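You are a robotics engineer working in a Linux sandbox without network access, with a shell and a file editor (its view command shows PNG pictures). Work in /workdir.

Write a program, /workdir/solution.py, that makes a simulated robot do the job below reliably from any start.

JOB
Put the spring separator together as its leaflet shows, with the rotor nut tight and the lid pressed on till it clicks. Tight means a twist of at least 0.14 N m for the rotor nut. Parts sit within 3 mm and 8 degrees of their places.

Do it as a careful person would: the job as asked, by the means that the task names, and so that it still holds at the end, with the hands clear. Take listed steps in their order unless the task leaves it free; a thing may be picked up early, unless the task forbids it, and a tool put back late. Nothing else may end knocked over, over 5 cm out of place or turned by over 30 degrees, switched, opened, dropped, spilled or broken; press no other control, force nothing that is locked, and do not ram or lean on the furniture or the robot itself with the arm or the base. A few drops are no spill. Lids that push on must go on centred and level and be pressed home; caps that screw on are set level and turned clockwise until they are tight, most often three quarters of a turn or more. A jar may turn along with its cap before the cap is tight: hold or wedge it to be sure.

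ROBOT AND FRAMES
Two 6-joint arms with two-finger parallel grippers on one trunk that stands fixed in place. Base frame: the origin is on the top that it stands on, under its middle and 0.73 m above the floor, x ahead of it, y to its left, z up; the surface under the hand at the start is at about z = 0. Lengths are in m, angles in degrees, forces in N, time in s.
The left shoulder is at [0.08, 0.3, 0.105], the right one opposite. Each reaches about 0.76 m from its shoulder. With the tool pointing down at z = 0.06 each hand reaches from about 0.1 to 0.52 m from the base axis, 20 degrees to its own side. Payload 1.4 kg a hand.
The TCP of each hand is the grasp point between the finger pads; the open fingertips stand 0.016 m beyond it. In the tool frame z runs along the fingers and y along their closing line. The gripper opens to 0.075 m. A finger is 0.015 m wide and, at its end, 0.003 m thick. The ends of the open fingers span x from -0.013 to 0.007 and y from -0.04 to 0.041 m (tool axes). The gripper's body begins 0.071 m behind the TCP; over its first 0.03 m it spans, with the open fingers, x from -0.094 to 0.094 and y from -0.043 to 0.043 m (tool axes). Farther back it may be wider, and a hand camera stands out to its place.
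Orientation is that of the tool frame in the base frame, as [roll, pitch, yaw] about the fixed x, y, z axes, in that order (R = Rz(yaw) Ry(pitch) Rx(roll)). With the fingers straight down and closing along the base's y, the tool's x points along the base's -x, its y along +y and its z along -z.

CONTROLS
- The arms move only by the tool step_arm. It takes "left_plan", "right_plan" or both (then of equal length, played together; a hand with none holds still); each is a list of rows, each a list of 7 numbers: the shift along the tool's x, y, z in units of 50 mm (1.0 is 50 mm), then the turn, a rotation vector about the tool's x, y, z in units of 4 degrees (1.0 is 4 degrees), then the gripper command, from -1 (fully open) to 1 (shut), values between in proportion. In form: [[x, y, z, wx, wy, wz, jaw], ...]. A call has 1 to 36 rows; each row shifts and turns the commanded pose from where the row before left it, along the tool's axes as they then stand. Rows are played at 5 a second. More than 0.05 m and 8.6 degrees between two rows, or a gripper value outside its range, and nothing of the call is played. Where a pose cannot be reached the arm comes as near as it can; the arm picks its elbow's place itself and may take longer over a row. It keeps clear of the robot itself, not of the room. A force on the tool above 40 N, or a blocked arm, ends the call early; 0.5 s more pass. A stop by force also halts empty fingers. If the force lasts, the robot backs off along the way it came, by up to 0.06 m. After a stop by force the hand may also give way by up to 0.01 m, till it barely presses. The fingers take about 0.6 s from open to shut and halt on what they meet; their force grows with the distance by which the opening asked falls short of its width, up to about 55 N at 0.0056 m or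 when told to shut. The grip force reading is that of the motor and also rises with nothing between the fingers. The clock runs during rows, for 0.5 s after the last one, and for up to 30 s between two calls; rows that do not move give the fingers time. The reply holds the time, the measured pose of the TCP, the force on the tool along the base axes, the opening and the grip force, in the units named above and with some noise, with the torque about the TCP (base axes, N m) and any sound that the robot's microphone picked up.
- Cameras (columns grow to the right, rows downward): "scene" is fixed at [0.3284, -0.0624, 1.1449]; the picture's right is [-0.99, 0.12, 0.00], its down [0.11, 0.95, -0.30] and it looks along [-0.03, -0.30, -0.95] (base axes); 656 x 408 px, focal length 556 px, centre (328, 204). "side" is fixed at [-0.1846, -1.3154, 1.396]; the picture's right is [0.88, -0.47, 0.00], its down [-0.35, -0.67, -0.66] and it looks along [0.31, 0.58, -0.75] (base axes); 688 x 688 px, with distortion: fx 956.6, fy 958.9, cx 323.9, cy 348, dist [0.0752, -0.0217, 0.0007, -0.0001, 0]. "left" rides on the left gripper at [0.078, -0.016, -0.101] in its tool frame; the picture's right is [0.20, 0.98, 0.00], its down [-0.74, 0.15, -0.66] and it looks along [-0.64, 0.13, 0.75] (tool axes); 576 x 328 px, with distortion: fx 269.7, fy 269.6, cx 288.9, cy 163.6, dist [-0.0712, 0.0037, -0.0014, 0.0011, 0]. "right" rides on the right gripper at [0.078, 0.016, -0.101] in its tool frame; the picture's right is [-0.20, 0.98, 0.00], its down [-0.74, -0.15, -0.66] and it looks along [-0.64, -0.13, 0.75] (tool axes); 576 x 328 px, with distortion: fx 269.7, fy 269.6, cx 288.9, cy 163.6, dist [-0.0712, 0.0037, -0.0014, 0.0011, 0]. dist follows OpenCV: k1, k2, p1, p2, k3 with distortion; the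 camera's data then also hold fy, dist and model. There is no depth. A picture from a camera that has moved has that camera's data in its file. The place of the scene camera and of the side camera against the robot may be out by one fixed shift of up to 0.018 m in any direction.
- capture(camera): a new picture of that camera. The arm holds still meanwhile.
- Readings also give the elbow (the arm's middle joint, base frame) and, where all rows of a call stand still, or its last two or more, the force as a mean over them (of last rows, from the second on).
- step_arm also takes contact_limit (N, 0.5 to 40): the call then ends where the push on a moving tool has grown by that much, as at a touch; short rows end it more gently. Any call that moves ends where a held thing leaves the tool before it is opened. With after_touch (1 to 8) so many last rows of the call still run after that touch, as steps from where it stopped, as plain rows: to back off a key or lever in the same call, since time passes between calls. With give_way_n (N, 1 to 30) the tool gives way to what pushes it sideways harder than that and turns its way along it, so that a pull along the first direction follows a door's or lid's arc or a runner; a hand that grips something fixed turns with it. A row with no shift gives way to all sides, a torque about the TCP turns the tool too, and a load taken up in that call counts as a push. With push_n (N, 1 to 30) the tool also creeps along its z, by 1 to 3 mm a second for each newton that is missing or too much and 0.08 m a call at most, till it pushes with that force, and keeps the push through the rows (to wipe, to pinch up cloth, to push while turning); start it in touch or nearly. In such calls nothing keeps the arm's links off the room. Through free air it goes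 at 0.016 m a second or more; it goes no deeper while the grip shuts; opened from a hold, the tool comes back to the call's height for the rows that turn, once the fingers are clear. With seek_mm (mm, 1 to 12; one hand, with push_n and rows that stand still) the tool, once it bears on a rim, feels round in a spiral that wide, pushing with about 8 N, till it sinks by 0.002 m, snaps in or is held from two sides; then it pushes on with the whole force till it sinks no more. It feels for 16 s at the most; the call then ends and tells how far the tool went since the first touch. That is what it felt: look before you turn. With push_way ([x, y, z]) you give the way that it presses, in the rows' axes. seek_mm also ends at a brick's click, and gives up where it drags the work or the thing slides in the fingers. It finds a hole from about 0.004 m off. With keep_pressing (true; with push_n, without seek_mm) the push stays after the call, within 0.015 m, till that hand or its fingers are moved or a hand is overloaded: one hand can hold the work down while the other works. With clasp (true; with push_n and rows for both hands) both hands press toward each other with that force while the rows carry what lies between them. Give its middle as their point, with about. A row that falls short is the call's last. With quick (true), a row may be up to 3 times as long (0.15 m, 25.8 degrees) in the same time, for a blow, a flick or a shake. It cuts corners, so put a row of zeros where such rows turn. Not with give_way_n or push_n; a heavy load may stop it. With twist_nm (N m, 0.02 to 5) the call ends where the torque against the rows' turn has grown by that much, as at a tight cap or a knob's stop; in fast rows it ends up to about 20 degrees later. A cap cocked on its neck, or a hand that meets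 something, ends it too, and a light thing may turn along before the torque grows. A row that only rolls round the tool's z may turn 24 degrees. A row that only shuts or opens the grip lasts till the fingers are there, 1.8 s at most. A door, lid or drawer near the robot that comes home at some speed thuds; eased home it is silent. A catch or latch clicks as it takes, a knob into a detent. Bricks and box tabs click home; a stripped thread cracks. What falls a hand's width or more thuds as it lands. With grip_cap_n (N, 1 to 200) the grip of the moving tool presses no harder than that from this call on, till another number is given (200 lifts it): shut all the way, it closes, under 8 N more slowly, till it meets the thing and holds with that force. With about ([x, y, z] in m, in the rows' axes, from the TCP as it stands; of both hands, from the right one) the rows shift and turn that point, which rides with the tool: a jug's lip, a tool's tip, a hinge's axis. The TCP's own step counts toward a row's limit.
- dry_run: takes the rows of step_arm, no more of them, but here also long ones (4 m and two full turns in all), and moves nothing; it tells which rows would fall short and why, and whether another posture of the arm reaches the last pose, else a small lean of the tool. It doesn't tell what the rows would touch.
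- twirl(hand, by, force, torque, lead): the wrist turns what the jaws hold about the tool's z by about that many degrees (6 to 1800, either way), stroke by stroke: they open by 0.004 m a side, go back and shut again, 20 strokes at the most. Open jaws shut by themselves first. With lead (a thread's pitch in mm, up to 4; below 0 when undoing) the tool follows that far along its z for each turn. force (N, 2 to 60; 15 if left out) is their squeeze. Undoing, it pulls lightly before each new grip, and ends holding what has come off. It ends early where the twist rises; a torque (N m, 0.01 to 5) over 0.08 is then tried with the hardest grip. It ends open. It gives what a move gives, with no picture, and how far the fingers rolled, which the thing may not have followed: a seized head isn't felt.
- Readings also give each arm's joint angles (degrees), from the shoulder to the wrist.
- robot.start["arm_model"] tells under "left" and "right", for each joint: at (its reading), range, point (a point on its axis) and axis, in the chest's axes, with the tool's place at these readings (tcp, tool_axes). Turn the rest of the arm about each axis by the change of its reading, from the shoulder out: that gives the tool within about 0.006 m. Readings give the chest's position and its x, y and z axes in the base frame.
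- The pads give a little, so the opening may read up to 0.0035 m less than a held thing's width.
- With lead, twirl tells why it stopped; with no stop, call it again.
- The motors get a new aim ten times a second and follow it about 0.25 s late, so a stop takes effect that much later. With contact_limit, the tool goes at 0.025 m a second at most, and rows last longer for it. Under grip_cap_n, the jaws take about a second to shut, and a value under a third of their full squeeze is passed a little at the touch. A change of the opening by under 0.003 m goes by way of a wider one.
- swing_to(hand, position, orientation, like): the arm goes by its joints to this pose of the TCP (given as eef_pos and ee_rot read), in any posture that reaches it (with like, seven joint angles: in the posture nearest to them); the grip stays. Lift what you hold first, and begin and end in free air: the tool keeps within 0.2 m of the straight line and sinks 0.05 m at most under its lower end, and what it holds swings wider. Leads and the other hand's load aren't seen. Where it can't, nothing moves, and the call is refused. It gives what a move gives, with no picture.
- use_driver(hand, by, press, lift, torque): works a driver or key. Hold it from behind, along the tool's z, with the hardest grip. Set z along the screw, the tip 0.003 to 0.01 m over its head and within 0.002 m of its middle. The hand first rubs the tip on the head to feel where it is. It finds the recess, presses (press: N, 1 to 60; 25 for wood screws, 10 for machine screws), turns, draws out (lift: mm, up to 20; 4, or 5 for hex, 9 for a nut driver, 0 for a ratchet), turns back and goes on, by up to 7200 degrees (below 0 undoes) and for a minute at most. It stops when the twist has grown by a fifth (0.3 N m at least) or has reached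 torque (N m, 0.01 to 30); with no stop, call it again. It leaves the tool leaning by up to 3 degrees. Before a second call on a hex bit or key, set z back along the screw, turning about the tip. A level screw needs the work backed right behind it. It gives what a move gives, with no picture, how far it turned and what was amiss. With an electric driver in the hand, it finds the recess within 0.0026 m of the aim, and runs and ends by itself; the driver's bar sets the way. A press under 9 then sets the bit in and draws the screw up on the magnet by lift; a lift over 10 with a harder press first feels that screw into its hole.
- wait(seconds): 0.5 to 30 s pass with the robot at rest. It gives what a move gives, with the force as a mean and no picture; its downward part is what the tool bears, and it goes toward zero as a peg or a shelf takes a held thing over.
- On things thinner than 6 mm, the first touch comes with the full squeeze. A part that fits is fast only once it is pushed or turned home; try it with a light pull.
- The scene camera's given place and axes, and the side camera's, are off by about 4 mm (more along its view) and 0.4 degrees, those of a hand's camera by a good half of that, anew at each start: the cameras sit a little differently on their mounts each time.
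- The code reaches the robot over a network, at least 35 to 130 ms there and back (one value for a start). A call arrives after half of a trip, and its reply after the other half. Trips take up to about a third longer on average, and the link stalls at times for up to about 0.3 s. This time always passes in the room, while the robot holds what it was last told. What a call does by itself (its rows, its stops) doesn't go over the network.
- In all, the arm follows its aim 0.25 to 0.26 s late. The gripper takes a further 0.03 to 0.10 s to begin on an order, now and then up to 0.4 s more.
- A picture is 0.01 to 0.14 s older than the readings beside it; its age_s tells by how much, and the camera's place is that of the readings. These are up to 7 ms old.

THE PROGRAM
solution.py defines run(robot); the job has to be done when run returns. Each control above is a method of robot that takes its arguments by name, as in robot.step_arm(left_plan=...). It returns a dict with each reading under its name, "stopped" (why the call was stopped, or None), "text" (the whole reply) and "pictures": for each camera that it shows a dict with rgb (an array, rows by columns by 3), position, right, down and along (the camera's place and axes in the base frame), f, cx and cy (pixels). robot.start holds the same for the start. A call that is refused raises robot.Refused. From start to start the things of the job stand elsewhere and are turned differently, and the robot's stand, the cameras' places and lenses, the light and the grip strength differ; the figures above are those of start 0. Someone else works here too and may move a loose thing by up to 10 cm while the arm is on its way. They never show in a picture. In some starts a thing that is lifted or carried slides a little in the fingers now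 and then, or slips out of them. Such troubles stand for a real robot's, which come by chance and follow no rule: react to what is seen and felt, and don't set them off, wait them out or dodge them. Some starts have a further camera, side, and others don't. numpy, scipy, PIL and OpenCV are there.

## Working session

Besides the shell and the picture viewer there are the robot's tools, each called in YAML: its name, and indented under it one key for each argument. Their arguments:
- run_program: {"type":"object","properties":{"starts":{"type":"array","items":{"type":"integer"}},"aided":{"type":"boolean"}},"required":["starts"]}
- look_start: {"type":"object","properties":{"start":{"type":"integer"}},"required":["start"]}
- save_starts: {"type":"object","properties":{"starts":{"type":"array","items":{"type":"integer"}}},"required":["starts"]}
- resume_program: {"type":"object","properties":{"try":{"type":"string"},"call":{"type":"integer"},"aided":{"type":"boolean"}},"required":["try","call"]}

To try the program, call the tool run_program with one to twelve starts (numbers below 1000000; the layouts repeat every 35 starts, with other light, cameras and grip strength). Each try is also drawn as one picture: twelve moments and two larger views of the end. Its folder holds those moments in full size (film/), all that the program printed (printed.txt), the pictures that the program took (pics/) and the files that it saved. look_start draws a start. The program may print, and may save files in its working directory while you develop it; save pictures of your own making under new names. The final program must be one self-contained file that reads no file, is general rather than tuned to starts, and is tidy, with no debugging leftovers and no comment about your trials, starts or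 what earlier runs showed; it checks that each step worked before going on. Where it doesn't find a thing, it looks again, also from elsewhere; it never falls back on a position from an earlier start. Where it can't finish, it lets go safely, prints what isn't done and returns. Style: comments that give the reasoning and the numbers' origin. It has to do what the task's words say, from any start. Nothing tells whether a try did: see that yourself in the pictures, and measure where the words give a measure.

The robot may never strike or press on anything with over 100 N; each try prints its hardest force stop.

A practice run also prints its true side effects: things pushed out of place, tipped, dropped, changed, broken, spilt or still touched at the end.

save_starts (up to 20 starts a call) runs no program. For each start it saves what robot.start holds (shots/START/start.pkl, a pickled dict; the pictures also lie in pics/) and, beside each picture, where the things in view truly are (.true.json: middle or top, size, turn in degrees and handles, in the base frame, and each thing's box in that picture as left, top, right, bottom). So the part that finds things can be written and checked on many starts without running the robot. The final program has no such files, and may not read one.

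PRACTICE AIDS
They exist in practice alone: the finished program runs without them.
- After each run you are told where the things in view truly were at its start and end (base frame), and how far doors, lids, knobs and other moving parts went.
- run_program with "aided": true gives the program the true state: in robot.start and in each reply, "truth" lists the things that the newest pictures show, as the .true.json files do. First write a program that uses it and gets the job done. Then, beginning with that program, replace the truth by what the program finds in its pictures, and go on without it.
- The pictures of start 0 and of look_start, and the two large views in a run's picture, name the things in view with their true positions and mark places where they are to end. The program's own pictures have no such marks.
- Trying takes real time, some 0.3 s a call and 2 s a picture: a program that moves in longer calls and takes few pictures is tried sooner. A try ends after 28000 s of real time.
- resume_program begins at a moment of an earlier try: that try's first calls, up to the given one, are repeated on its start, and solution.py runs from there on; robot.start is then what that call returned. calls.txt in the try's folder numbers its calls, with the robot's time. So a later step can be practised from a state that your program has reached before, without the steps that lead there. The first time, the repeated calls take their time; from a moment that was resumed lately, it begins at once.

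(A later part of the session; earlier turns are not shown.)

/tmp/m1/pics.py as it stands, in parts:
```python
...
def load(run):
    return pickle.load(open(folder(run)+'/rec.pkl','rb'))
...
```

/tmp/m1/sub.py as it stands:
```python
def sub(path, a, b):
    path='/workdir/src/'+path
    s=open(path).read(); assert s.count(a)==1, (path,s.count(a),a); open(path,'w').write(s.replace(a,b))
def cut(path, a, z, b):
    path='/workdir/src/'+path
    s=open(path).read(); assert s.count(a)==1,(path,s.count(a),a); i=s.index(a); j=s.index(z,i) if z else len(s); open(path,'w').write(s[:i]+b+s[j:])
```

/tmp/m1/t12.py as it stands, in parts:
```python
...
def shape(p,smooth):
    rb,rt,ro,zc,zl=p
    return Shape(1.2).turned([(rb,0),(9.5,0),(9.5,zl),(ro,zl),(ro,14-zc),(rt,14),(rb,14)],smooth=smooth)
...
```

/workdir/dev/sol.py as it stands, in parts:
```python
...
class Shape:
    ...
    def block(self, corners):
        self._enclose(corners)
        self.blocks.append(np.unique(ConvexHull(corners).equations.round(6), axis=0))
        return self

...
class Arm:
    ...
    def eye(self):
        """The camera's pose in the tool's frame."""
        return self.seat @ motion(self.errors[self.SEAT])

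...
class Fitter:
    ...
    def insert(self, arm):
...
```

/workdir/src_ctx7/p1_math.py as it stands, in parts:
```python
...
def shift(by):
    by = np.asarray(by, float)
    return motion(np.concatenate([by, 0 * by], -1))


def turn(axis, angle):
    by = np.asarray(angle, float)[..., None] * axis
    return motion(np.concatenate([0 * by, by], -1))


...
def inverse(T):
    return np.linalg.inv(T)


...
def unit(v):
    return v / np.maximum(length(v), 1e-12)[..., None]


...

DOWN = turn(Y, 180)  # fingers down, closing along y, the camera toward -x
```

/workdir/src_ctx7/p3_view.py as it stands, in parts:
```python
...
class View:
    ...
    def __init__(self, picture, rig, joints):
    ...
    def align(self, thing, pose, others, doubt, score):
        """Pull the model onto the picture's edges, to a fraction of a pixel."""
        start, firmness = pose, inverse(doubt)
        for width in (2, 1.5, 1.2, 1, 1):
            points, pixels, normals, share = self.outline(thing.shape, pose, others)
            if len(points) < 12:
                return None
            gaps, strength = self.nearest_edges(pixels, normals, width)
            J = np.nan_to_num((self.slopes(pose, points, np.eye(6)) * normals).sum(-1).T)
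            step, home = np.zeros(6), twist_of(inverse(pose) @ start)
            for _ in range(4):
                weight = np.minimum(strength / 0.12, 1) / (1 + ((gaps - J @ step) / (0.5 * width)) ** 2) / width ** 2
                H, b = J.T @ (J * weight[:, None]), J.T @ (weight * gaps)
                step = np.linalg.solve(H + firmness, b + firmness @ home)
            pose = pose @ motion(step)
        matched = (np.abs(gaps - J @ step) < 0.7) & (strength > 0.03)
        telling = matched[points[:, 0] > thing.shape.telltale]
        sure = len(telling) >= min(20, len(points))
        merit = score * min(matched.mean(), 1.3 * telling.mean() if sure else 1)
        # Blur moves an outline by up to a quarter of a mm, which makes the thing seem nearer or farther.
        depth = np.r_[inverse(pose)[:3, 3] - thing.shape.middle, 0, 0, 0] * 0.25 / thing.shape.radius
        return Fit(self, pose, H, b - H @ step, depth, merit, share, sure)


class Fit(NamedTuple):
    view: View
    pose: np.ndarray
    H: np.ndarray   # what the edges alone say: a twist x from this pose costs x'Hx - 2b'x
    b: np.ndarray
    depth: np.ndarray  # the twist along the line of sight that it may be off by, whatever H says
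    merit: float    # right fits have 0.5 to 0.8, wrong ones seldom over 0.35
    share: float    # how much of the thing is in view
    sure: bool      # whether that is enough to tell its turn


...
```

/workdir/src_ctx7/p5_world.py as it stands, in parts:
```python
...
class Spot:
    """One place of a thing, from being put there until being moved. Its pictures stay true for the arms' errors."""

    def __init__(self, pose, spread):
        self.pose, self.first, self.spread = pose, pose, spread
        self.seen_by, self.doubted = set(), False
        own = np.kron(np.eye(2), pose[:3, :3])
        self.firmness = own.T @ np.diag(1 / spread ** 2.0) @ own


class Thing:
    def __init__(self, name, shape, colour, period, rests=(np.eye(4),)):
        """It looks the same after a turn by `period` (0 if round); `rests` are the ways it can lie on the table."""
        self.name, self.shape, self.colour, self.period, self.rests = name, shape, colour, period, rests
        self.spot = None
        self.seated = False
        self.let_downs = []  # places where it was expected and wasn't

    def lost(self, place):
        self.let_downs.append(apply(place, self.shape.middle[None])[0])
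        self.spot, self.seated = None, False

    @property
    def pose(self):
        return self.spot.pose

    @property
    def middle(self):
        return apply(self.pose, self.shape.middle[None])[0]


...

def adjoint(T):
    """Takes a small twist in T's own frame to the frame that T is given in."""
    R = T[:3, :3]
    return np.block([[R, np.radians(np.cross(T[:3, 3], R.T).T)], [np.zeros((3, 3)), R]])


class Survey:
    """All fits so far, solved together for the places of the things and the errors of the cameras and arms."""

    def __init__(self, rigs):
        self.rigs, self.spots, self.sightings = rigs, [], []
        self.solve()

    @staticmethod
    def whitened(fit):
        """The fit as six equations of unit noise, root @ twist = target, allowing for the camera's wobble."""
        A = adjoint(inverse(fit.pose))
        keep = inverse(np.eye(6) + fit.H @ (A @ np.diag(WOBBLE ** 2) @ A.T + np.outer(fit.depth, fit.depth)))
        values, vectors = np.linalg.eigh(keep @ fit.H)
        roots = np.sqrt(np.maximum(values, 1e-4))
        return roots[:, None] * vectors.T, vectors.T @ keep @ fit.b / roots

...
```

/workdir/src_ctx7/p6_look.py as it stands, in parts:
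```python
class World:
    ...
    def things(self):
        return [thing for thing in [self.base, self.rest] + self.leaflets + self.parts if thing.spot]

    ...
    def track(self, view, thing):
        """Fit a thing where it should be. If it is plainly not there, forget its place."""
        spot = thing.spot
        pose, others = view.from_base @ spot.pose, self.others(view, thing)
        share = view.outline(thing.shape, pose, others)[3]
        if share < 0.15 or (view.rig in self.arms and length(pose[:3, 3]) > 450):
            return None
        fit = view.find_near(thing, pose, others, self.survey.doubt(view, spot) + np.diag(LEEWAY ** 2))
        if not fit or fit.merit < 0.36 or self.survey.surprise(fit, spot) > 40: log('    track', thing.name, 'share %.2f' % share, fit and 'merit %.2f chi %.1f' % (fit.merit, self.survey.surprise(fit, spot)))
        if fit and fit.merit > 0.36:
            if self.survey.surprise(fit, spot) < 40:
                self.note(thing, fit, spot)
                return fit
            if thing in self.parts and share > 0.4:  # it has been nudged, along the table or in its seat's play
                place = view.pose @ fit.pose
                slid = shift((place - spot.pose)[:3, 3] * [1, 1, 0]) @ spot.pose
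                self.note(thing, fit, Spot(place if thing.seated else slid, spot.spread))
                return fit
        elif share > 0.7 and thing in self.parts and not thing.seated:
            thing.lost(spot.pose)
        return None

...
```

```bash
cd /workdir; sed -n 251,480p src/p8_work.py; cat src/p9_debug.py
```

```text
        # A nut that is still on its stud is never pulled at, only screwed on further.
        part.slack, part.seated = part in (world.nut, world.lid), part is world.nut
        if not seen:
            part.lost(part.place)
        raise Setback('the %s is not in its seat' % part.name)

    # ------------------------------------------------------------ handling

    def grasp(self, arm, part, hold):
        def tool():
            return part.pose @ hold.turned @ hold.grasp.pose

        self.park(self.world.other(arm))
        planned, arm.gap = tool(), hold.gap
        self.travel(arm, arm.joints_for(arm.drawn_back(planned)))
        # A last look: the part or a neighbour may have been moved meanwhile.
        seen = self.world.look(arm, search=True).fits.get(part)
        if not part.spot or length((tool() - planned)[:3, 3]) > 6:
            raise Setback('the %s is not where it was' % part.name)
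        if not seen and not part.spot.doubted:
            part.spot.doubted = True
            part.spot.seen_by.discard(arm)
            raise Setback('the %s wants a second look' % part.name)
        if self.planner.clearance(arm, arm.joints_for(tool())[None], self.planner.scene(gone=[part]), hold.gap)[0] < 1:
            raise Setback('something is in the way of the hand')
        arm.settle(tool() @ shift(-14 * Z), 2)
        arm.settle(tool(), 1.2)
        off = twist_of(inverse(arm.pose) @ tool())
        if length(off[:3]) > 3.5:
            arm.barred.append(arm.joints_for(tool()))
            arm.draw_back()
            raise Setback('the hand does not get to the ' + part.name)
        arm.shut()
        log('shut', off, arm.opening, twist_of(inverse(arm.pose) @ tool()))
        if abs(arm.opening - hold.grasp.width + 1.5) > 4:  # the pads give by up to 3.5 mm
            arm.open()
            arm.draw_back()
            part.spot.seen_by.discard(arm)
            raise Setback('the fingers missed the ' + part.name)
        # The pads centre the part and square it up; along them it stays where it was.
        arm.take(part, motion(off * [1, 0, 1, 0, 1, 0]) @ inverse(hold.grasp.pose))
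        part.spot = None

    def lift(self, arm):
        for rider in self.world.parts:
            if rider.carrier is arm.load and rider.seated:
                rider.lost(rider.pose)
        arm.line(arm.eased(shift(RISE * Z) @ arm.told))
        self.world.follow_load(self.world.look(arm))

    def holding(self, arm, stop=None):
        """The cost of bringing the load, as it is held, to a stop or its seat; and the hold for that."""
        grasp = Grasp(inverse(arm.grip), arm.opening, 0)
        return Station(self.planner, arm, arm.load, self.planner.scene(), stop, [grasp]).carry()

    def bring(self, arm, stop=None):
        """Carry the load to just over a stop or its seat; gives the turn of it that suits the arm best there."""
        for _ in range(3):
            hold = self.holding(arm, stop)[1]
            if not hold:
                break
            arm.gap = hold.gap
            over = shift(arm.load.over * Z) @ arm.load.place if stop is None else shift(RISE * Z) @ stop
            self.travel(arm, arm.joints_for(arm.eased(over @ hold.turned @ hold.grasp.pose)))
            self.world.follow_load(self.world.look(arm))
            slid = twist_of(arm.grip @ hold.grasp.pose)
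            if length(slid[:3]) < 3 and length(slid[3:]) < 4:
                return hold.turned
        raise Setback('the %s cannot be put there as it is held' % arm.load.name)

    def release(self, arm, spot):
        part = arm.load
        arm.open()
        part.spot = spot
        arm.draw_back()
        return self.world.look(arm)

    def put_down(self, arm, place):
        place = place @ self.bring(arm, place)
        arm.settle(shift(5 * Z) @ place @ inverse(arm.grip), 2)
        arm.line(shift(-7 * Z) @ arm.told, free=False)
        self.release(arm, Spot(place, STANDING * [0.07, 0.07, 1, 1, 1, 0.05]))

    def set_aside(self, arm):
        """Put the load down wherever it can be as it is held; if need be, from a little way up."""
        for drop in (0, 4, 8, 25):
            places = [shift(drop * Z) @ place for place in self.planner.free_places(arm.load)]
            cost, place = min(((self.holding(arm, place)[0], place) for place in places),
                              key=lambda pair: pair[0], default=(np.inf, None))
            if cost < np.inf:
                return self.put_down(arm, place)
        raise Setback('there is no place to put the %s down' % arm.load.name)

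    # ------------------------------------------------------------ fitting

    def insert(self, arm):
        part, world = arm.load, self.world
        job = Insertion(world, arm, self.bring(arm))
        # The nut goes on near the start of a stroke, leaving room for its twist.
        yaws = self.planner.strokes(arm, part, 6, inverse(arm.grip))[3:] if part is world.nut else ()
        if len(yaws):
            job.turned = turn(Z, yaws[0])
        try:
            job.hover(part.over)
            for entry in part.entries:
                (job.slot if part is world.gate else job.enter)(entry)
            if not part.slack and part is not world.gate:
                job.bed()
        except Setback:
            if arm.load:
                job.hover(part.over)
            raise
        if len(yaws):  # the first stroke starts the thread while the nut is still held level
            job.stroke(yaws[0], yaws[-1])
        if part is world.lid:
            if not job.click():
                job.hover(part.over)
                raise Setback('the lid does not click')
            part.slack = False
        log('seated', part.name, job.offset)
        part.seated = True
        view = self.release(arm, Spot(part.place @ shift(np.clip(job.height, 0, 7) * part.slack * Z), SEATED))
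        log('released', part.name, twist_of(inverse(job.seat) @ part.pose))
        self.verify(part, view)

    def tighten(self, arm, nut):
        """Screw the nut down, stroke by stroke. The thread takes about five turns."""
        # One height serves all strokes, as the pads are longer than the nut's travel.
        grasps = [grasp for grasp in nut.grasps if grasp.cost == 0 and grasp.pose[2, 2] < -0.85]
        runs = [self.planner.strokes(arm, nut, 2, grasp.pose) for grasp in grasps]
        grasp, yaws = max(zip(grasps, runs), key=lambda pair: len(pair[1]) + 50 * -pair[0].pose[2, 2])
        if len(yaws) < 5:
            raise Setback('the arm cannot turn the nut')
        log('tighten', yaws[0], yaws[-1], grasp.pose[2, 2])
        tools = nut.place @ shift(2 * Z) @ turn(Z, yaws) @ grasp.pose
        self.park(self.world.other(arm))
        arm.gap = NUT_GAP
        self.travel(arm, arm.joints_for(arm.drawn_back(tools[0])))
        for _ in range(3600 // (yaws[0] - yaws[-1])):
            arm.settle(tools[0], 1.5)
            arm.shut()
            if abs(arm.opening - grasp.width + 1.5) > 4:
                arm.open()
                break
            arm.take(nut, inverse(grasp.pose))
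            nut.slack = not Insertion(self.world, arm, turn(Z, yaws[0])).stroke(yaws[0], yaws[-1])
            arm.open()
            if not nut.slack:
                break
            arm.play(arm.joints_for(tools[length((tools - arm.pose)[:, :3, 0]).argmin()::-1]))
        arm.draw_back()
        nut.spot = Spot(nut.place, SEATED * [1, 1, 3, 1, 1, 1])
        view = self.world.look(arm)
        log('tightened', twist_of(inverse(nut.place) @ nut.pose))
        self.verify(nut, view)
        if nut.slack:
            raise Setback('the nut does not come tight')

    def advance(self):
        """Take the next step that is wanting; tells whether there was one."""
        world = self.world
        for arm in world.arms:
            if arm.load:
                self.set_aside(arm)
        if not world.base.spot:
            self.find(world.base)
        if world.main not in self.calibrated:
            self.choose_homes()
            if len(world.things) < 11:
                self.overlook()
            self.calibrate(world.main, world.base)
        for part in world.parts:
            if part.seated and not part.in_place and part not in (world.rotor, world.nut):
                self.verify(part)
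        part = next((part for part in world.parts if part.slack or not part.seated), None)
        if not part:
            view = self.inspect(world.main, world.drum.middle)  # a last look at all that shows from outside
            for part in (world.cup, world.drum, world.gate, world.lid, world.hopper):
                self.verify(part, view)
            return False
        if not part.spot:
            self.find(part)
        elif part.seated:
            self.tighten(world.main, part)
        else:
            arm, part, hold, stop = self.planner.next_move(part)
            log('ERRAND', arm.name, part.name, 'seat' if stop is None else stop[:3, 3], 'w', hold.grasp.width, 'gap', hold.gap, 'down %.2f' % -(part.pose @ hold.turned @ hold.grasp.pose)[2, 2], 't', arm.reply['t'])
            if arm not in self.calibrated:
                self.calibrate(arm, part)
            elif arm not in part.spot.seen_by:
                self.examine(arm, part)
            else:
                self.grasp(arm, part, hold)
                self.lift(arm)
                self.insert(arm) if stop is None else self.put_down(arm, stop)
                arm.barred.clear()
        return True

    def leave(self):
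        """Put down what is still held, take the hands away, and tell what isn't done."""
        world = self.world
        for arm in 2 * sorted(world.arms, key=lambda arm: not arm.load):  # one may be in the other's way at first
            arm.barred.clear()
            try:
                if arm.load:
                    self.set_aside(arm)
                self.park(arm)
            except (Setback, world.robot.Refused) as setback:
                print('Setback:', setback)
        wanting = [part.name for part in world.parts if part.slack or not part.seated]
        print('Not fitted: ' + ', '.join(wanting) if wanting else 'The separator is put together.')


def main(robot, fitter=None):
    if not fitter:
        fitter = Fitter(robot)
        fitter.take_stock()
    setbacks = 0
    for _ in range(STEPS):
        checkpoint(fitter)
        try:
            if setbacks == PATIENCE or not fitter.advance():
                break
        except (Setback, robot.Refused) as setback:
            log('SETBACK', setback)
            print('Setback:', setback)
            setbacks += 1
    fitter.leave()

# DEBUG
import pickle, time, traceback, sys, types, io
np.set_printoptions(linewidth=200, suppress=True, precision=2)
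VERBOSE = True
RESUME = None
LOG = []
def log(*a):
    if VERBOSE: LOG.append(' '.join(map(str, a)))
    if VERBOSE == 2: print(LOG[-1])

def extra(r):
    return {k: v for k, v in r.items() if k not in ('t', 'stopped', 'text', 'pictures', 'truth', 'taken') and not k.startswith('chest') and not any(k.startswith(s + t) for s in ('left', 'right') for t in ('_', ' joints'))} or ''

def truth(r, *names):
    return [(t['name'][-5:], np.round(1000 * np.array(t['centre'])), t['yaw'], t['tilt']) for t in r.get('truth', []) if t['name'] in names]

class Recorder:
    def __init__(s, robot):
        s.robot, s.start, s.Refused, s.calls = robot, robot.start, robot.Refused, []
    def __getattr__(s, name):
        if name.startswith('__'): raise AttributeError(name)
        def call(**k):
            try:
                r = getattr(s.robot, name)(**k)
            except s.Refused as e:
                s.calls.append((name, k, str(e))); raise
            c = dict(r); c['pictures'] = {n: {**p, 'rgb': cv2.imencode('.png', p['rgb'])[1]} for n, p in r.get('pictures', {}).items()}
            s.calls.append((name, k, c))
            if name == 'capture': log('[%d]' % len(s.calls))
            return r
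        return call
    def save(s):
        with open('log.txt', 'w') as f: f.write('\n'.join(LOG) + '\n')
        with open('rec.pkl', 'wb') as f: pickle.dump((dict(s.start), s.calls), f)
        with open('states.pkl', 'wb') as f: pickle.dump(STATES, f)
        with open('ckpt.pkl', 'wb') as f: pickle.dump(CKPT, f)

STATES, CKPT = {}, {}
_view = World.view
def _spy(w, rig, picture=None):
    v = _view(w, rig, picture)
    if hasattr(w.robot, 'calls'):
        everything = [w.base, w.rest] + w.leaflets + w.parts
        STATES[len(w.robot.calls)] = dict(errors=[r.errors.copy() for r in w.arms + w.cameras], poses=[t.spot and (t.pose.copy(), t.seated) for t in everything],
            arms=[(a.joints, a.opening, a.load and everything.index(a.load), a.grip) for a in w.arms])
    return v
World.view = _spy

def _shared(w):
    out = {'robot': w.robot}
    for i, t in enumerate([w.base, w.rest] + w.leaflets + w.parts):
        out['shape%d' % i] = t.shape
        if t in w.parts: out['grasps%d' % i] = t.grasps
    return out

def checkpoint(fitter):
    w = fitter.world
    if not hasattr(w.robot, 'calls'): return
    ids = {id(v): k for k, v in _shared(w).items()}
    class P(pickle.Pickler):
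        def persistent_id(s, o):
            if isinstance(o, type) and globals().get(o.__name__) is o and o.__module__ == Fitter.__module__: return 'class:' + o.__name__
            return ids.get(id(o))
    replies = [a.reply for a in w.arms]
    for a in w.arms: a.reply = {k: v for k, v in a.reply.items() if k != 'pictures'}
    f = io.BytesIO()
    try: P(f).dump(fitter)
    except Exception as e: log('ckpt failed', e)
    CKPT[len(w.robot.calls)] = f.getvalue(); log('CKPT', len(w.robot.calls))

def restore(folder, n, robot):
    start = pickle.load(open(folder + '/rec.pkl', 'rb'))[0]
    w = World(types.SimpleNamespace(start=start)); w.robot = robot; shared = _shared(w)
    class U(pickle.Unpickler):
        def persistent_load(s, k): return globals()[k[6:]] if k.startswith('class:') else shared[k]
    return U(io.BytesIO(pickle.load(open(folder + '/ckpt.pkl', 'rb'))[n])).load(), start

def run(robot):
    robot = Recorder(robot); t0 = time.time(), time.process_time()
    try:
        fitter = None
        if RESUME:
            fitter, robot.start = restore(*RESUME, robot)
            robot.calls = [('skip', {}, '')] * RESUME[1]
        main(robot, fitter)
    except Exception:
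        log(traceback.format_exc()); print(traceback.format_exc()[-600:])
    print('calls', len(robot.calls), 'real %.0f cpu %.0f' % (time.time() - t0[0], time.process_time() - t0[1]))
    robot.save()
```

```bash
cd /workdir; sed -n 262,275p src/p3_view.py; sed -n 1,40p src/p4_arm.py; cat dev/mock.py dev/runmock.sh dev/build.sh dev/resume.sh dev/lg.sh dev/sub.py
```

```text
        if near.any():
            back = inverse(pose)
            hidden[near] |= shape.hides(back[:3, 3], apply(back, points[near]))
    return hidden


# The part of the table that the two arms can reach, every 20 mm.
TABLE_GRID = np.array([(x, y, 0.0) for x in range(0, 661, 20) for y in range(-720, 501, 20)])


# ---------------------------------------------------------------- cameras and arms

class FixedCamera:
    """The scene or side camera: up to 18 mm and about 0.4 degrees from its given place."""

    def __init__(self, name, picture):
        self.name = name
        self.given = frame([picture['right'], picture['down'], picture['along']], picture['position'])
        self.spread = np.array([10, 10, 10, 0.4, 0.4, 0.4])
        self.errors = np.zeros(6)

    def camera(self, joints, errors):
        return self.given @ motion(errors + 0 * joints)


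def finger_points():
    """One finger, with y counted outward from its pad: a plate, 12 mm wide and 3 thick at the tip.

    Its front edge is straight, its back slants at 45 degrees and it thickens
    toward the root, as side pictures of the gripper show.
    """
    points = []
    for z in (16, 13, 10, 6, 2, -3, -9, -16, -24, -32, -42, -52, -60):
        back = np.interp(-z, [-16, 32, 42], [-9, -58, -92])
        thick = np.interp(-z, [-16, 17, 52], [3, 10, 27])
        for x in np.linspace(back, 4, 2 + int((4 - back) / (5 if z > -10 else 10))):
            points += [(x, 0, z), (x, thick, z)]
    return np.array(points)


FINGER = finger_points()
TIP = 16       # the fingertips, beyond the TCP
TIP_MIDDLE = -2.5  # their middle, along the tool's x
STIFFNESS = np.array([80, 80, 80, 40, 10, 10])  # of the joints, in N m per radian
WIDEST = 75    # the full opening
BACK = 32      # the hand stops this far short of a part, to look at it
DRAWN_IN = np.array([-35, 115, 75, 90])  # shoulder, elbow and wrist with the hand high and near the arm's foot
UPRIGHT = np.array([-5, 80, 80, 90])     # and with the elbow over the foot, where it is in nobody's way
PALM = np.array([(x, y, -72, 15) for x in (-82, -58, -34, -10) for y in (-40, -14, 14, 40)]
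                + [(-44, 0, z, 31) for z in (-100, -130, -160, -190)])
# kinematic mock: tests control flow and planner, with true places instead of vision
from util import *
import sol,types,traceback
class Refused(Exception): pass
class Mock:
    Refused=Refused
    def __init__(s,i):
        s.start=pickle.load(open(f'/workdir/shots/{i}/start.pkl','rb')); s.t=0; s.n=0; s.width=0
        s.state=dict(s.start); s.pose={k:frame(Rotation.from_euler('xyz',s.start[k+'_ee_rot'],degrees=True).as_matrix().T,s.start[k+'_eef_pos']) for k in('left','right')}
    def step_arm(s,left_plan=None,right_plan=None,**o):
        k,rows=('left',left_plan) if left_plan else ('right',right_plan); s.n+=1
        for r in rows:
            r=np.array(r); assert length(r[:3])<=1 and length(r[3:6])<=2.15,r
            s.pose[k]=s.pose[k]@motion(r[:6]*[50,50,50,4,4,4])
        s.t+=0.2*len(rows)+0.6
        s.state.update({k+'_eef_pos':s.pose[k][:3,3]/1000,k+'_ee_rot':Rotation.from_matrix(s.pose[k][:3,:3]).as_euler('xyz',degrees=True),k+'_opening':max((1-r[6])/2*75,s.width if r[6]>.99 else 0)/1000,'t':round(s.t),'stopped':None,'heard':'click'})
        return {k:v for k,v in s.state.items() if k in('t','stopped','heard') or k.startswith(('left_','right_'))}
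class Fits(dict):
    def get(s,k): return True
    def __missing__(s,k): return True
def go(i,verbose=False):
    sol.LOG.clear(); r=Mock(i); f=Fitter(r); w=f.world; T=true_things(i)
    for t in [w.base,w.rest]+w.parts: t.spot=Spot(true_place(T,t.name),STANDING); t.spot.seen_by=set(w.arms)
    for t,p in zip(w.leaflets,true_leaflets(T)): t.spot=Spot(p,STANDING)
    def look(rig,picture=None,search=False):
        for t in w.things: t.spot.seen_by.add(rig)
        return types.SimpleNamespace(fits=Fits())
    w.look=look; w.follow_load=lambda v:True
    g=f.grasp
    def grasp(arm,part,hold): r.width=hold.grasp.width-1; g(arm,part,hold)
    f.grasp=grasp; count=[0]; st=sol.Insertion.stroke
    def stroke(s,a,b): st(s,a,b); count[0]+=a-b; s.arm.play(s.joints(2)); return count[0]>2000
    sol.Insertion.stroke=stroke; t0=time.time()
    try:
        for a in w.arms: a.play(a.joint_line(a.aim, a.aim - [0, 20, 0, 0, 0, 0]))
        sol.main(r,f)
    except Exception: print(traceback.format_exc()[-900:])
    sol.Insertion.stroke=st
    print(i,'calls',r.n,'t',r.t//1,'cpu %.0f'%(time.time()-t0),'|',' '.join(l.split()[2][:3]+l.split()[3][:3]+('L' if ' left ' in l else '')+('' if ' seat ' in l else '>') for l in sol.LOG if l.startswith('ERRAND')),'|',[l for l in sol.LOG if l.startswith('tighten ')],flush=True)
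    if verbose: print('\n'.join(l[:200] for l in sol.LOG))
if __name__=='__main__':
    for i in sys.argv[1:]: go(int(i.rstrip('v')),i.endswith('v'))
#!/bin/bash
export OMP_NUM_THREADS=1 OPENBLAS_NUM_THREADS=1; cd /workdir/dev
echo "$@" | tr ' ' '\n' | xargs -P 2 -I{} sh -c 'timeout 400 python3 mock.py {} > /tmp/mock_{}.txt 2>&1'
for i in "$@"; do grep -v "is put together" /tmp/mock_$i.txt | uniq -c | sed 's/^ *1 //; s/tighten //; s/0000*[0-9]*//g' | cut -c1-170; done
#!/bin/bash
cd /workdir; cat src/p[0-9]*.py $1 > dev/sol.py; cp dev/sol.py solution.py
#!/bin/bash
# resume.sh FOLDER N [extra.py]: only solution.py is changed
cd /workdir; echo "RESUME = ('/workdir/runs/$1', $2)" > /tmp/res.py; cat src/p[0-9]*.py /tmp/res.py $3 > solution.py
#!/bin/bash
# lg.sh RUN START from-pattern lines width exclude
grep -v "^way\|^CKPT\|^\[${6:+\\|$6}" /workdir/runs/$(printf %03d $1)_start$2/log.txt | sed -n "/$3/,\$p" | head -${4:-40} | sed 's/  */ /g; s/np.float64//g; s/array//g; s/; the commanded pose.*open/ open/; s/\[ /[/g; s/ \]/]/g' | cut -c1-${5:-170}
def sub(path, a, b):
    path='/workdir/src/'+path
    s=open(path).read(); assert s.count(a)==1, (path,s.count(a),a); open(path,'w').write(s.replace(a,b))
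def cut(path, a, z, b):
    path='/workdir/src/'+path
    s=open(path).read(); assert s.count(a)==1,(path,s.count(a),a); i=s.index(a); j=s.index(z,i) if z else len(s); open(path,'w').write(s[:i]+b+s[j:])
```

```bash
cd /workdir; cp -r src src_ctx8; ls runs | tr '\n' ' '; echo; grep -h "^  load" runs/02[0-4]*/log.txt | awk '{n=$2$3; for(i=1;i<=NF;i++) if($i=="share") s=$(i+1); if($0~/NOT SEEN/) {ns[$2]++} else {c[$2]++; t[$2]+=s; if(s<0.35) l[$2]++}} END{for(k in c) print k, c[k], t[k]/c[k], "low", l[k], "notseen", ns[k]}'; grep -H "slipped out" runs/*/log.txt | cut -c1-90; cat dev/util.py; cat dev/held.py
```

```text
002_start1 004_start1 005_start5 006_start12 007_start2 008_start12 009_start12 010_start12 011_start12 012_start12 013_start5 014_start4 015_start4 016_start4 016_start5 017_start12 017_start2 017_start4 017_start5 018_start5 019_start1 019_start12 019_start2 019_start4 020_start12 020_start2 020_start4 021_start4 022_start4 023_start12 023_start3 023_start7 023_start8 024_start42 024_start45 024_start46 024_start49 024_start53 024_start64 025_start42 
rotor 83 0.555422 low 2 notseen 
drum 41 0.376098 low 27 notseen 8
hopper 21 0.72381 low  notseen 
chute 250 0.36488 low 108 notseen 10
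lid 27 0.738148 low  notseen 
catch 153 0.682092 low  notseen 
runs/017_start12/log.txt:SETBACK the rotor nut slipped out
runs/017_start12/log.txt:SETBACK the rotor nut slipped out
runs/017_start2/log.txt:SETBACK the rotor nut slipped out
runs/017_start2/log.txt:SETBACK the rotor nut slipped out
runs/017_start4/log.txt:SETBACK the rotor nut slipped out
runs/017_start4/log.txt:SETBACK the rotor nut slipped out
runs/017_start5/log.txt:SETBACK the rotor nut slipped out
runs/019_start12/log.txt:SETBACK the rotor nut slipped out
runs/019_start2/log.txt:SETBACK the rotor nut slipped out
runs/019_start2/log.txt:SETBACK the rotor nut slipped out
runs/019_start2/log.txt:SETBACK the rotor nut slipped out
runs/019_start2/log.txt:SETBACK the rotor nut slipped out
runs/019_start4/log.txt:SETBACK the rotor nut slipped out
runs/019_start4/log.txt:SETBACK the rotor nut slipped out
runs/020_start12/log.txt:SETBACK the rotor nut slipped out
runs/020_start12/log.txt:SETBACK the rotor nut slipped out
runs/020_start12/log.txt:SETBACK the rotor nut slipped out
runs/020_start2/log.txt:SETBACK the rotor nut slipped out
runs/020_start2/log.txt:SETBACK the rotor nut slipped out
runs/020_start4/log.txt:SETBACK the drum slipped out
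runs/021_start4/log.txt:    raise Setback('the %s slipped out' % part.name)
runs/021_start4/log.txt:<run_path>.Setback: the rotor nut slipped out
runs/023_start8/log.txt:SETBACK the rotor nut slipped out
runs/024_start46/log.txt:SETBACK the drum slipped out
import sys,pickle,time; sys.path.insert(0,'/workdir/dev')
from sol import *
from mont import mont
from lay import things as true_things
np.set_printoptions(linewidth=200,suppress=True,precision=2)
class Fake:
    def __init__(s,i): s.start=pickle.load(open(f'/workdir/shots/{i}/start.pkl','rb'))
    def capture(s,camera): return s.start
NAMES={'catch cup':'catch cup','rotor':'orange rotor','rotor nut':'rotor nut','drum':'separator drum','chute gate':'chute gate','lid':'drum lid','hopper':'feed hopper','gate rest':'gate rest'}
def true_place(T,name):
    if name=='base':
        r=T['gate rest']['centre']; return shift([1000*r[0]+110,1000*r[1]+70,0])@turn(Z,-90)
    t=T[NAMES[name]]; c=1000*np.array(t['centre']); R=turn(Z,t['yaw'])
    if name=='chute gate': return shift(c)@R@turn(Y,t['tilt'])@shift([0,0,-18.5])
    return shift(c*[1,1,0])@R@shift([-32*(name=='drum'),0,0])
def true_leaflets(T):
    return [shift(1000*np.array(t['centre'])*[1,1,0])@turn(Z,t['yaw']+90)@shift([-96.5,0,0]) for k,t in T.items() if 'leaflet' in k]
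def draw(view,items,scale=2,mask=True):
    im=view.rgb[...,::-1].astype(np.uint8).copy()
    if mask: m=view.robot_depth<FAR; im[m]=im[m]//2+np.uint8([60,0,60])
    im=cv2.resize(im,None,fx=scale,fy=scale,interpolation=cv2.INTER_CUBIC)
    for k,(sh,P) in enumerate(items):
        _,uv,_,_=view.outline(sh,P,[o for j,o in enumerate(items) if j!=k])
        for u in uv: cv2.circle(im,tuple(np.round(((u+0.5)*scale-0.5)*16).astype(int)),12,(0,255,0),-1,cv2.LINE_AA,4)
    return im
from util import *
from pics import load,image,folder
import sol,glob; sol.VERBOSE=False
class R: pass
def state(run,n):
    s,c=load(run); R.start=s; w=World(R); S=pickle.load(open(folder(run)+'/states.pkl','rb'))[n]
    everything=[w.base,w.rest]+w.leaflets+w.parts
    for r,e in zip(w.arms+w.cameras,S['errors']): r.errors=e
    for t,p in zip(everything,S['poses']):
        if p: t.spot=Spot(p[0],SEATED if p[1] else STANDING); t.seated=p[1]
    for a,(q,o,l,g) in zip(w.arms,S['arms']): a.joints,a.opening,a.load,a.grip=q,o,l and everything[l],g; a.aim=a.chain.forward(q)
    name,p=list(c[n-1][2]['pictures'].items())[0]; p=dict(p); p['rgb']=cv2.imdecode(p['rgb'],1)
    rig=[r for r in w.arms+w.cameras if r.name==name][0]
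    v=w.view(rig,p); v.truth={t['name']:t for t in c[n-1][2].get('truth',[])}
    return w,rig,v
def crop(view,items,box,k):
    im=draw(view,items,scale=k,mask=False); x0,y0,x1,y1=box; return im[y0*k:y1*k,x0*k:x1*k]
```

```bash
cd /workdir/dev; cat > /tmp/e1.py <<'EOF'
from sub import *
# ---- fits: tilt floor
cut('p3_view.py', "        # Blur moves an outline by up to a quarter", "class Fit(", '''        # Blur moves an outline by up to a quarter of a mm, which makes the thing seem nearer or farther,
        # and tipped toward the camera: a small one (radius 22) by up to 8 degrees, the drum by a half.
        sight = inverse(pose)[:3, 3] - points.mean(0)
        depth = np.r_[sight, 0, 0, 0] * 0.25 / thing.shape.radius
        tips = adjoint(shift(points.mean(0)))[:, 3:] @ np.cross(unit(sight), np.eye(3)) * (63 / thing.shape.radius) ** 2
        return Fit(self, pose, H, b - H @ step, np.outer(depth, depth) + tips @ tips.T, merit, share, sure)


''')
sub('p3_view.py', "    depth: np.ndarray  # the twist along the line of sight that it may be off by, whatever H says\n", "    slop: np.ndarray  # the covariance of what it may be off by, whatever H says\n")
sub('p5_world.py', "np.outer(fit.depth, fit.depth)", "fit.slop")
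cut('p5_world.py', "def adjoint(T):", "class Survey:", "")
sub('p1_math.py', "DOWN = turn(Y, 180)", '''def adjoint(T):
    """Takes a small twist in T's own frame to the frame that T is given in."""
    R = T[:3, :3]
    return np.block([[R, np.radians(np.cross(T[:3, 3], R.T).T)], [np.zeros((3, 3)), R]])


DOWN = turn(Y, 180)''')
# ---- spots that pivot
cut('p5_world.py', "    def __init__(self, pose, spread):", "class Thing:", '''    def __init__(self, pose, spread, pivot=0):
        """The `spread` holds for the point `pivot` mm up the thing's axis."""
        self.pose, self.first, self.spread, self.pivot = pose, pose, spread, pivot
        self.seen_by, self.doubted = set(), False
        own = np.kron(np.eye(2), pose[:3, :3]) @ adjoint(shift(-pivot * Z))
        self.firmness = own.T @ np.diag(1 / spread ** 2.0) @ own


''')
sub('p6_look.py', "Spot(place if thing.seated else slid, spot.spread))", "Spot(place if thing.seated else slid, spot.spread, spot.pivot))")
sub('p5_world.py', "ASKEW = ", "SLOTTED = np.array([0.8, 0.8, 1.2, 6, 6, 3])       # the gate, which can lean about its slot\nASKEW = ")
EOF
python3 /tmp/e1.py; python3 - <<'EOF'
import json,sys
sys.path.insert(0,'/workdir/dev')
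from lay import things
for i in (18,11,14,29,3):
    T=things(i); print(i,T['chute gate'], T['gate rest']['centre'])
EOF
```

```text
18 {'name': 'chute gate', 'centre': [0.359, -0.38, 0.013], 'size': [0.012, 0.022, 0.037], 'yaw': -12.0, 'tilt': 93, 'foot_top_z': [0.006, 0.02], 'box': [141, -10, 185, 50]} [0.238, -0.352, 0.007]
11 {'name': 'chute gate', 'centre': [0.241, -0.12, 0.007], 'size': [0.012, 0.022, 0.037], 'yaw': 0.0, 'tilt': 93, 'foot_top_z': [0.0, 0.015]} [0.188, -0.152, 0.007]
14 {'name': 'chute gate', 'centre': [0.149, 0.097, 0.006], 'size': [0.012, 0.022, 0.037], 'yaw': 167.0, 'tilt': 90, 'foot_top_z': [0.0, 0.012]} [0.188, -0.102, 0.007]
29 {'name': 'chute gate', 'centre': [0.136, -0.32, 0.006], 'size': [0.012, 0.022, 0.037], 'yaw': 81.0, 'tilt': 90, 'foot_top_z': [0.0, 0.012]} [0.238, -0.252, 0.007]
3 {'name': 'chute gate', 'centre': [0.132, -0.139, 0.006], 'size': [0.012, 0.022, 0.037], 'yaw': -16.0, 'tilt': 90, 'foot_top_z': [0.0, 0.012]} [0.188, -0.102, 0.007]Traceback (most recent call last):
  File "/tmp/e1.py", line 1, in <module>
    from sub import *
ModuleNotFoundError: No module named 'sub'
```

```bash
cd /workdir/dev; PYTHONPATH=. python3 /tmp/e1.py; ./build.sh; python3 - <<'EOF'
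import cv2,glob,sys
sys.path.insert(0,'/workdir/dev')
from held import *
print(glob.glob('/workdir/shots/18/pics/*.png'))
s,c=load('24s53')
for i,x in enumerate(c[:60]):
    if x[0]=='capture': print(i+1,x[1]['camera'],end='; ')
EOF
./lg.sh 24 53 look 30 150
```

```text
['/workdir/shots/18/pics/000_scene.png', '/workdir/shots/18/pics/000_left.png', '/workdir/shots/18/pics/000_right.png', '/workdir/shots/18/pics/000_side.png']
5 scene; 6 side; 8 right; 10 right; 12 right; 14 right; 16 right; 18 right; 20 right; 22 right; 27 right; 29 right; 32 right; 39 right; 50 right; look scene 
search scene leaflet [0.65 0.56 0.55 0.45 0.24 0.22] [541. -316. 0.]
search scene leaflet [0.56 0.4] [529. 278. 0.]
search scene base [0.27 0.23 0.14] [349. -284. -0.]
search scene drum [0.6] [374. -178. -0.]
search scene lid [0.72] [185. -468. -0.]
search scene catch cup [] None
search scene rotor [0.47 0.33] [192. -196. 0.]
search scene hopper [0.57 0.15] [431. -458. 0.]
search scene gate rest [] None
search scene chute gate [0.28 0.28 0.24] [369. 74. 6.]
search scene rotor nut [0.22] [532. -117. 0.]
look side rotor 0.54 drum 0.49 lid 0.67 opper 0.63
search side base [0.5 0.13] [351. -283. 0.]
search side catch cup [0.67 0.17 0.11] [450. -293. 0.]
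search side gate rest [0.46] [241. -350. -0.]
search side chute gate [0.29 0.24 0.18] [383. -378. 6.]
search side rotor nut [0.1] [305. 364. -0.]
 track gate rest share 1.00 merit 0.33 chi 1.4
look scene base 0.53 h cup 0.49 rotor 0.48 drum 0.65 opper 0.56
search scene chute gate [0.35 0.25 0.23 0.21] [381. -386. 6.]
search scene rotor nut [0.64 0.34 0.3 0.16] [220. -296. 0.]
look side base 0.48 rest 0.48 h cup 0.71 rotor 0.44 drum 0.54 lid 0.68 opper 0.63
search side chute gate [0.25 0.22 0.2 0.17 0.13] [382. -381. 6.]
 track gate rest share 1.00 merit 0.30 chi 1.0
look right base 0.39 h cup 0.57 rotor 0.46 r nut 0.39 drum 0.43
 track rotor share 0.20 merit 0.34 chi 2.6
look right base 0.56 rest 0.44 h cup 0.73 r nut 0.40 drum 0.64
look right base 0.42 rest 0.43 h cup 0.57 r nut 0.37 drum 0.48
look right base 0.44 rest 0.52 h cup 0.64 r nut 0.61 lid 0.57 opper 0.52
```

```bash
cd /workdir/dev; cat ov.py; ./lg.sh 24 53 look 400 150 | grep "chute gate" | head -50 | cut -c1-100
```

```text
# ov.py RUN n [n...]: overlay of the models as they were before the look
from held import *
ims=[]
for n in map(int,sys.argv[2:]):
    w,rig,v=state(sys.argv[1],n)
    items=[(t.shape,v.from_base@t.pose) for t in w.things if t not in w.leaflets]+[(a.load.shape,v.from_base@a.pose@a.grip) for a in w.arms if a.load]
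    ims.append(draw(v,items,scale=2 if len(sys.argv)<5 else 1,mask=False))
    print(n,[(k[-5:],(1000*np.array(t['centre'])).round().tolist(),t['yaw'],t['tilt']) for k,t in v.truth.items() if k.split()[-1] in('cup','rotor','drum','gate','lid','hopper') or k=='rotor nut'])
H=max(i.shape[0] for i in ims);W=max(i.shape[1] for i in ims); ims=[cv2.copyMakeBorder(i,0,H-i.shape[0],0,W-i.shape[1],0) for i in ims]
if len(ims)>2:
    ims+=[0*ims[0]]*(len(ims)%2); ims=[np.hstack(ims[i:i+2]) for i in range(0,len(ims),2)]
cv2.imwrite('/tmp/a.png',np.vstack(ims))
search scene chute gate [0.28 0.28 0.24] [369. 74. 6.]
search side chute gate [0.29 0.24 0.18] [383. -378. 6.]
search scene chute gate [0.35 0.25 0.23 0.21] [381. -386. 6.]
search side chute gate [0.25 0.22 0.2 0.17 0.13] [382. -381. 6.]
search right chute gate [0.23 0.19 0.16 0.13 0.12] [395. -264. 6.]
search right chute gate [0.27 0.17] [-49. -256. 6.]
search right chute gate [0.13] [371. -107. 6.]
search right chute gate [] None
search right chute gate [] None
search right chute gate [0.12] [370. -105. 6.]
```

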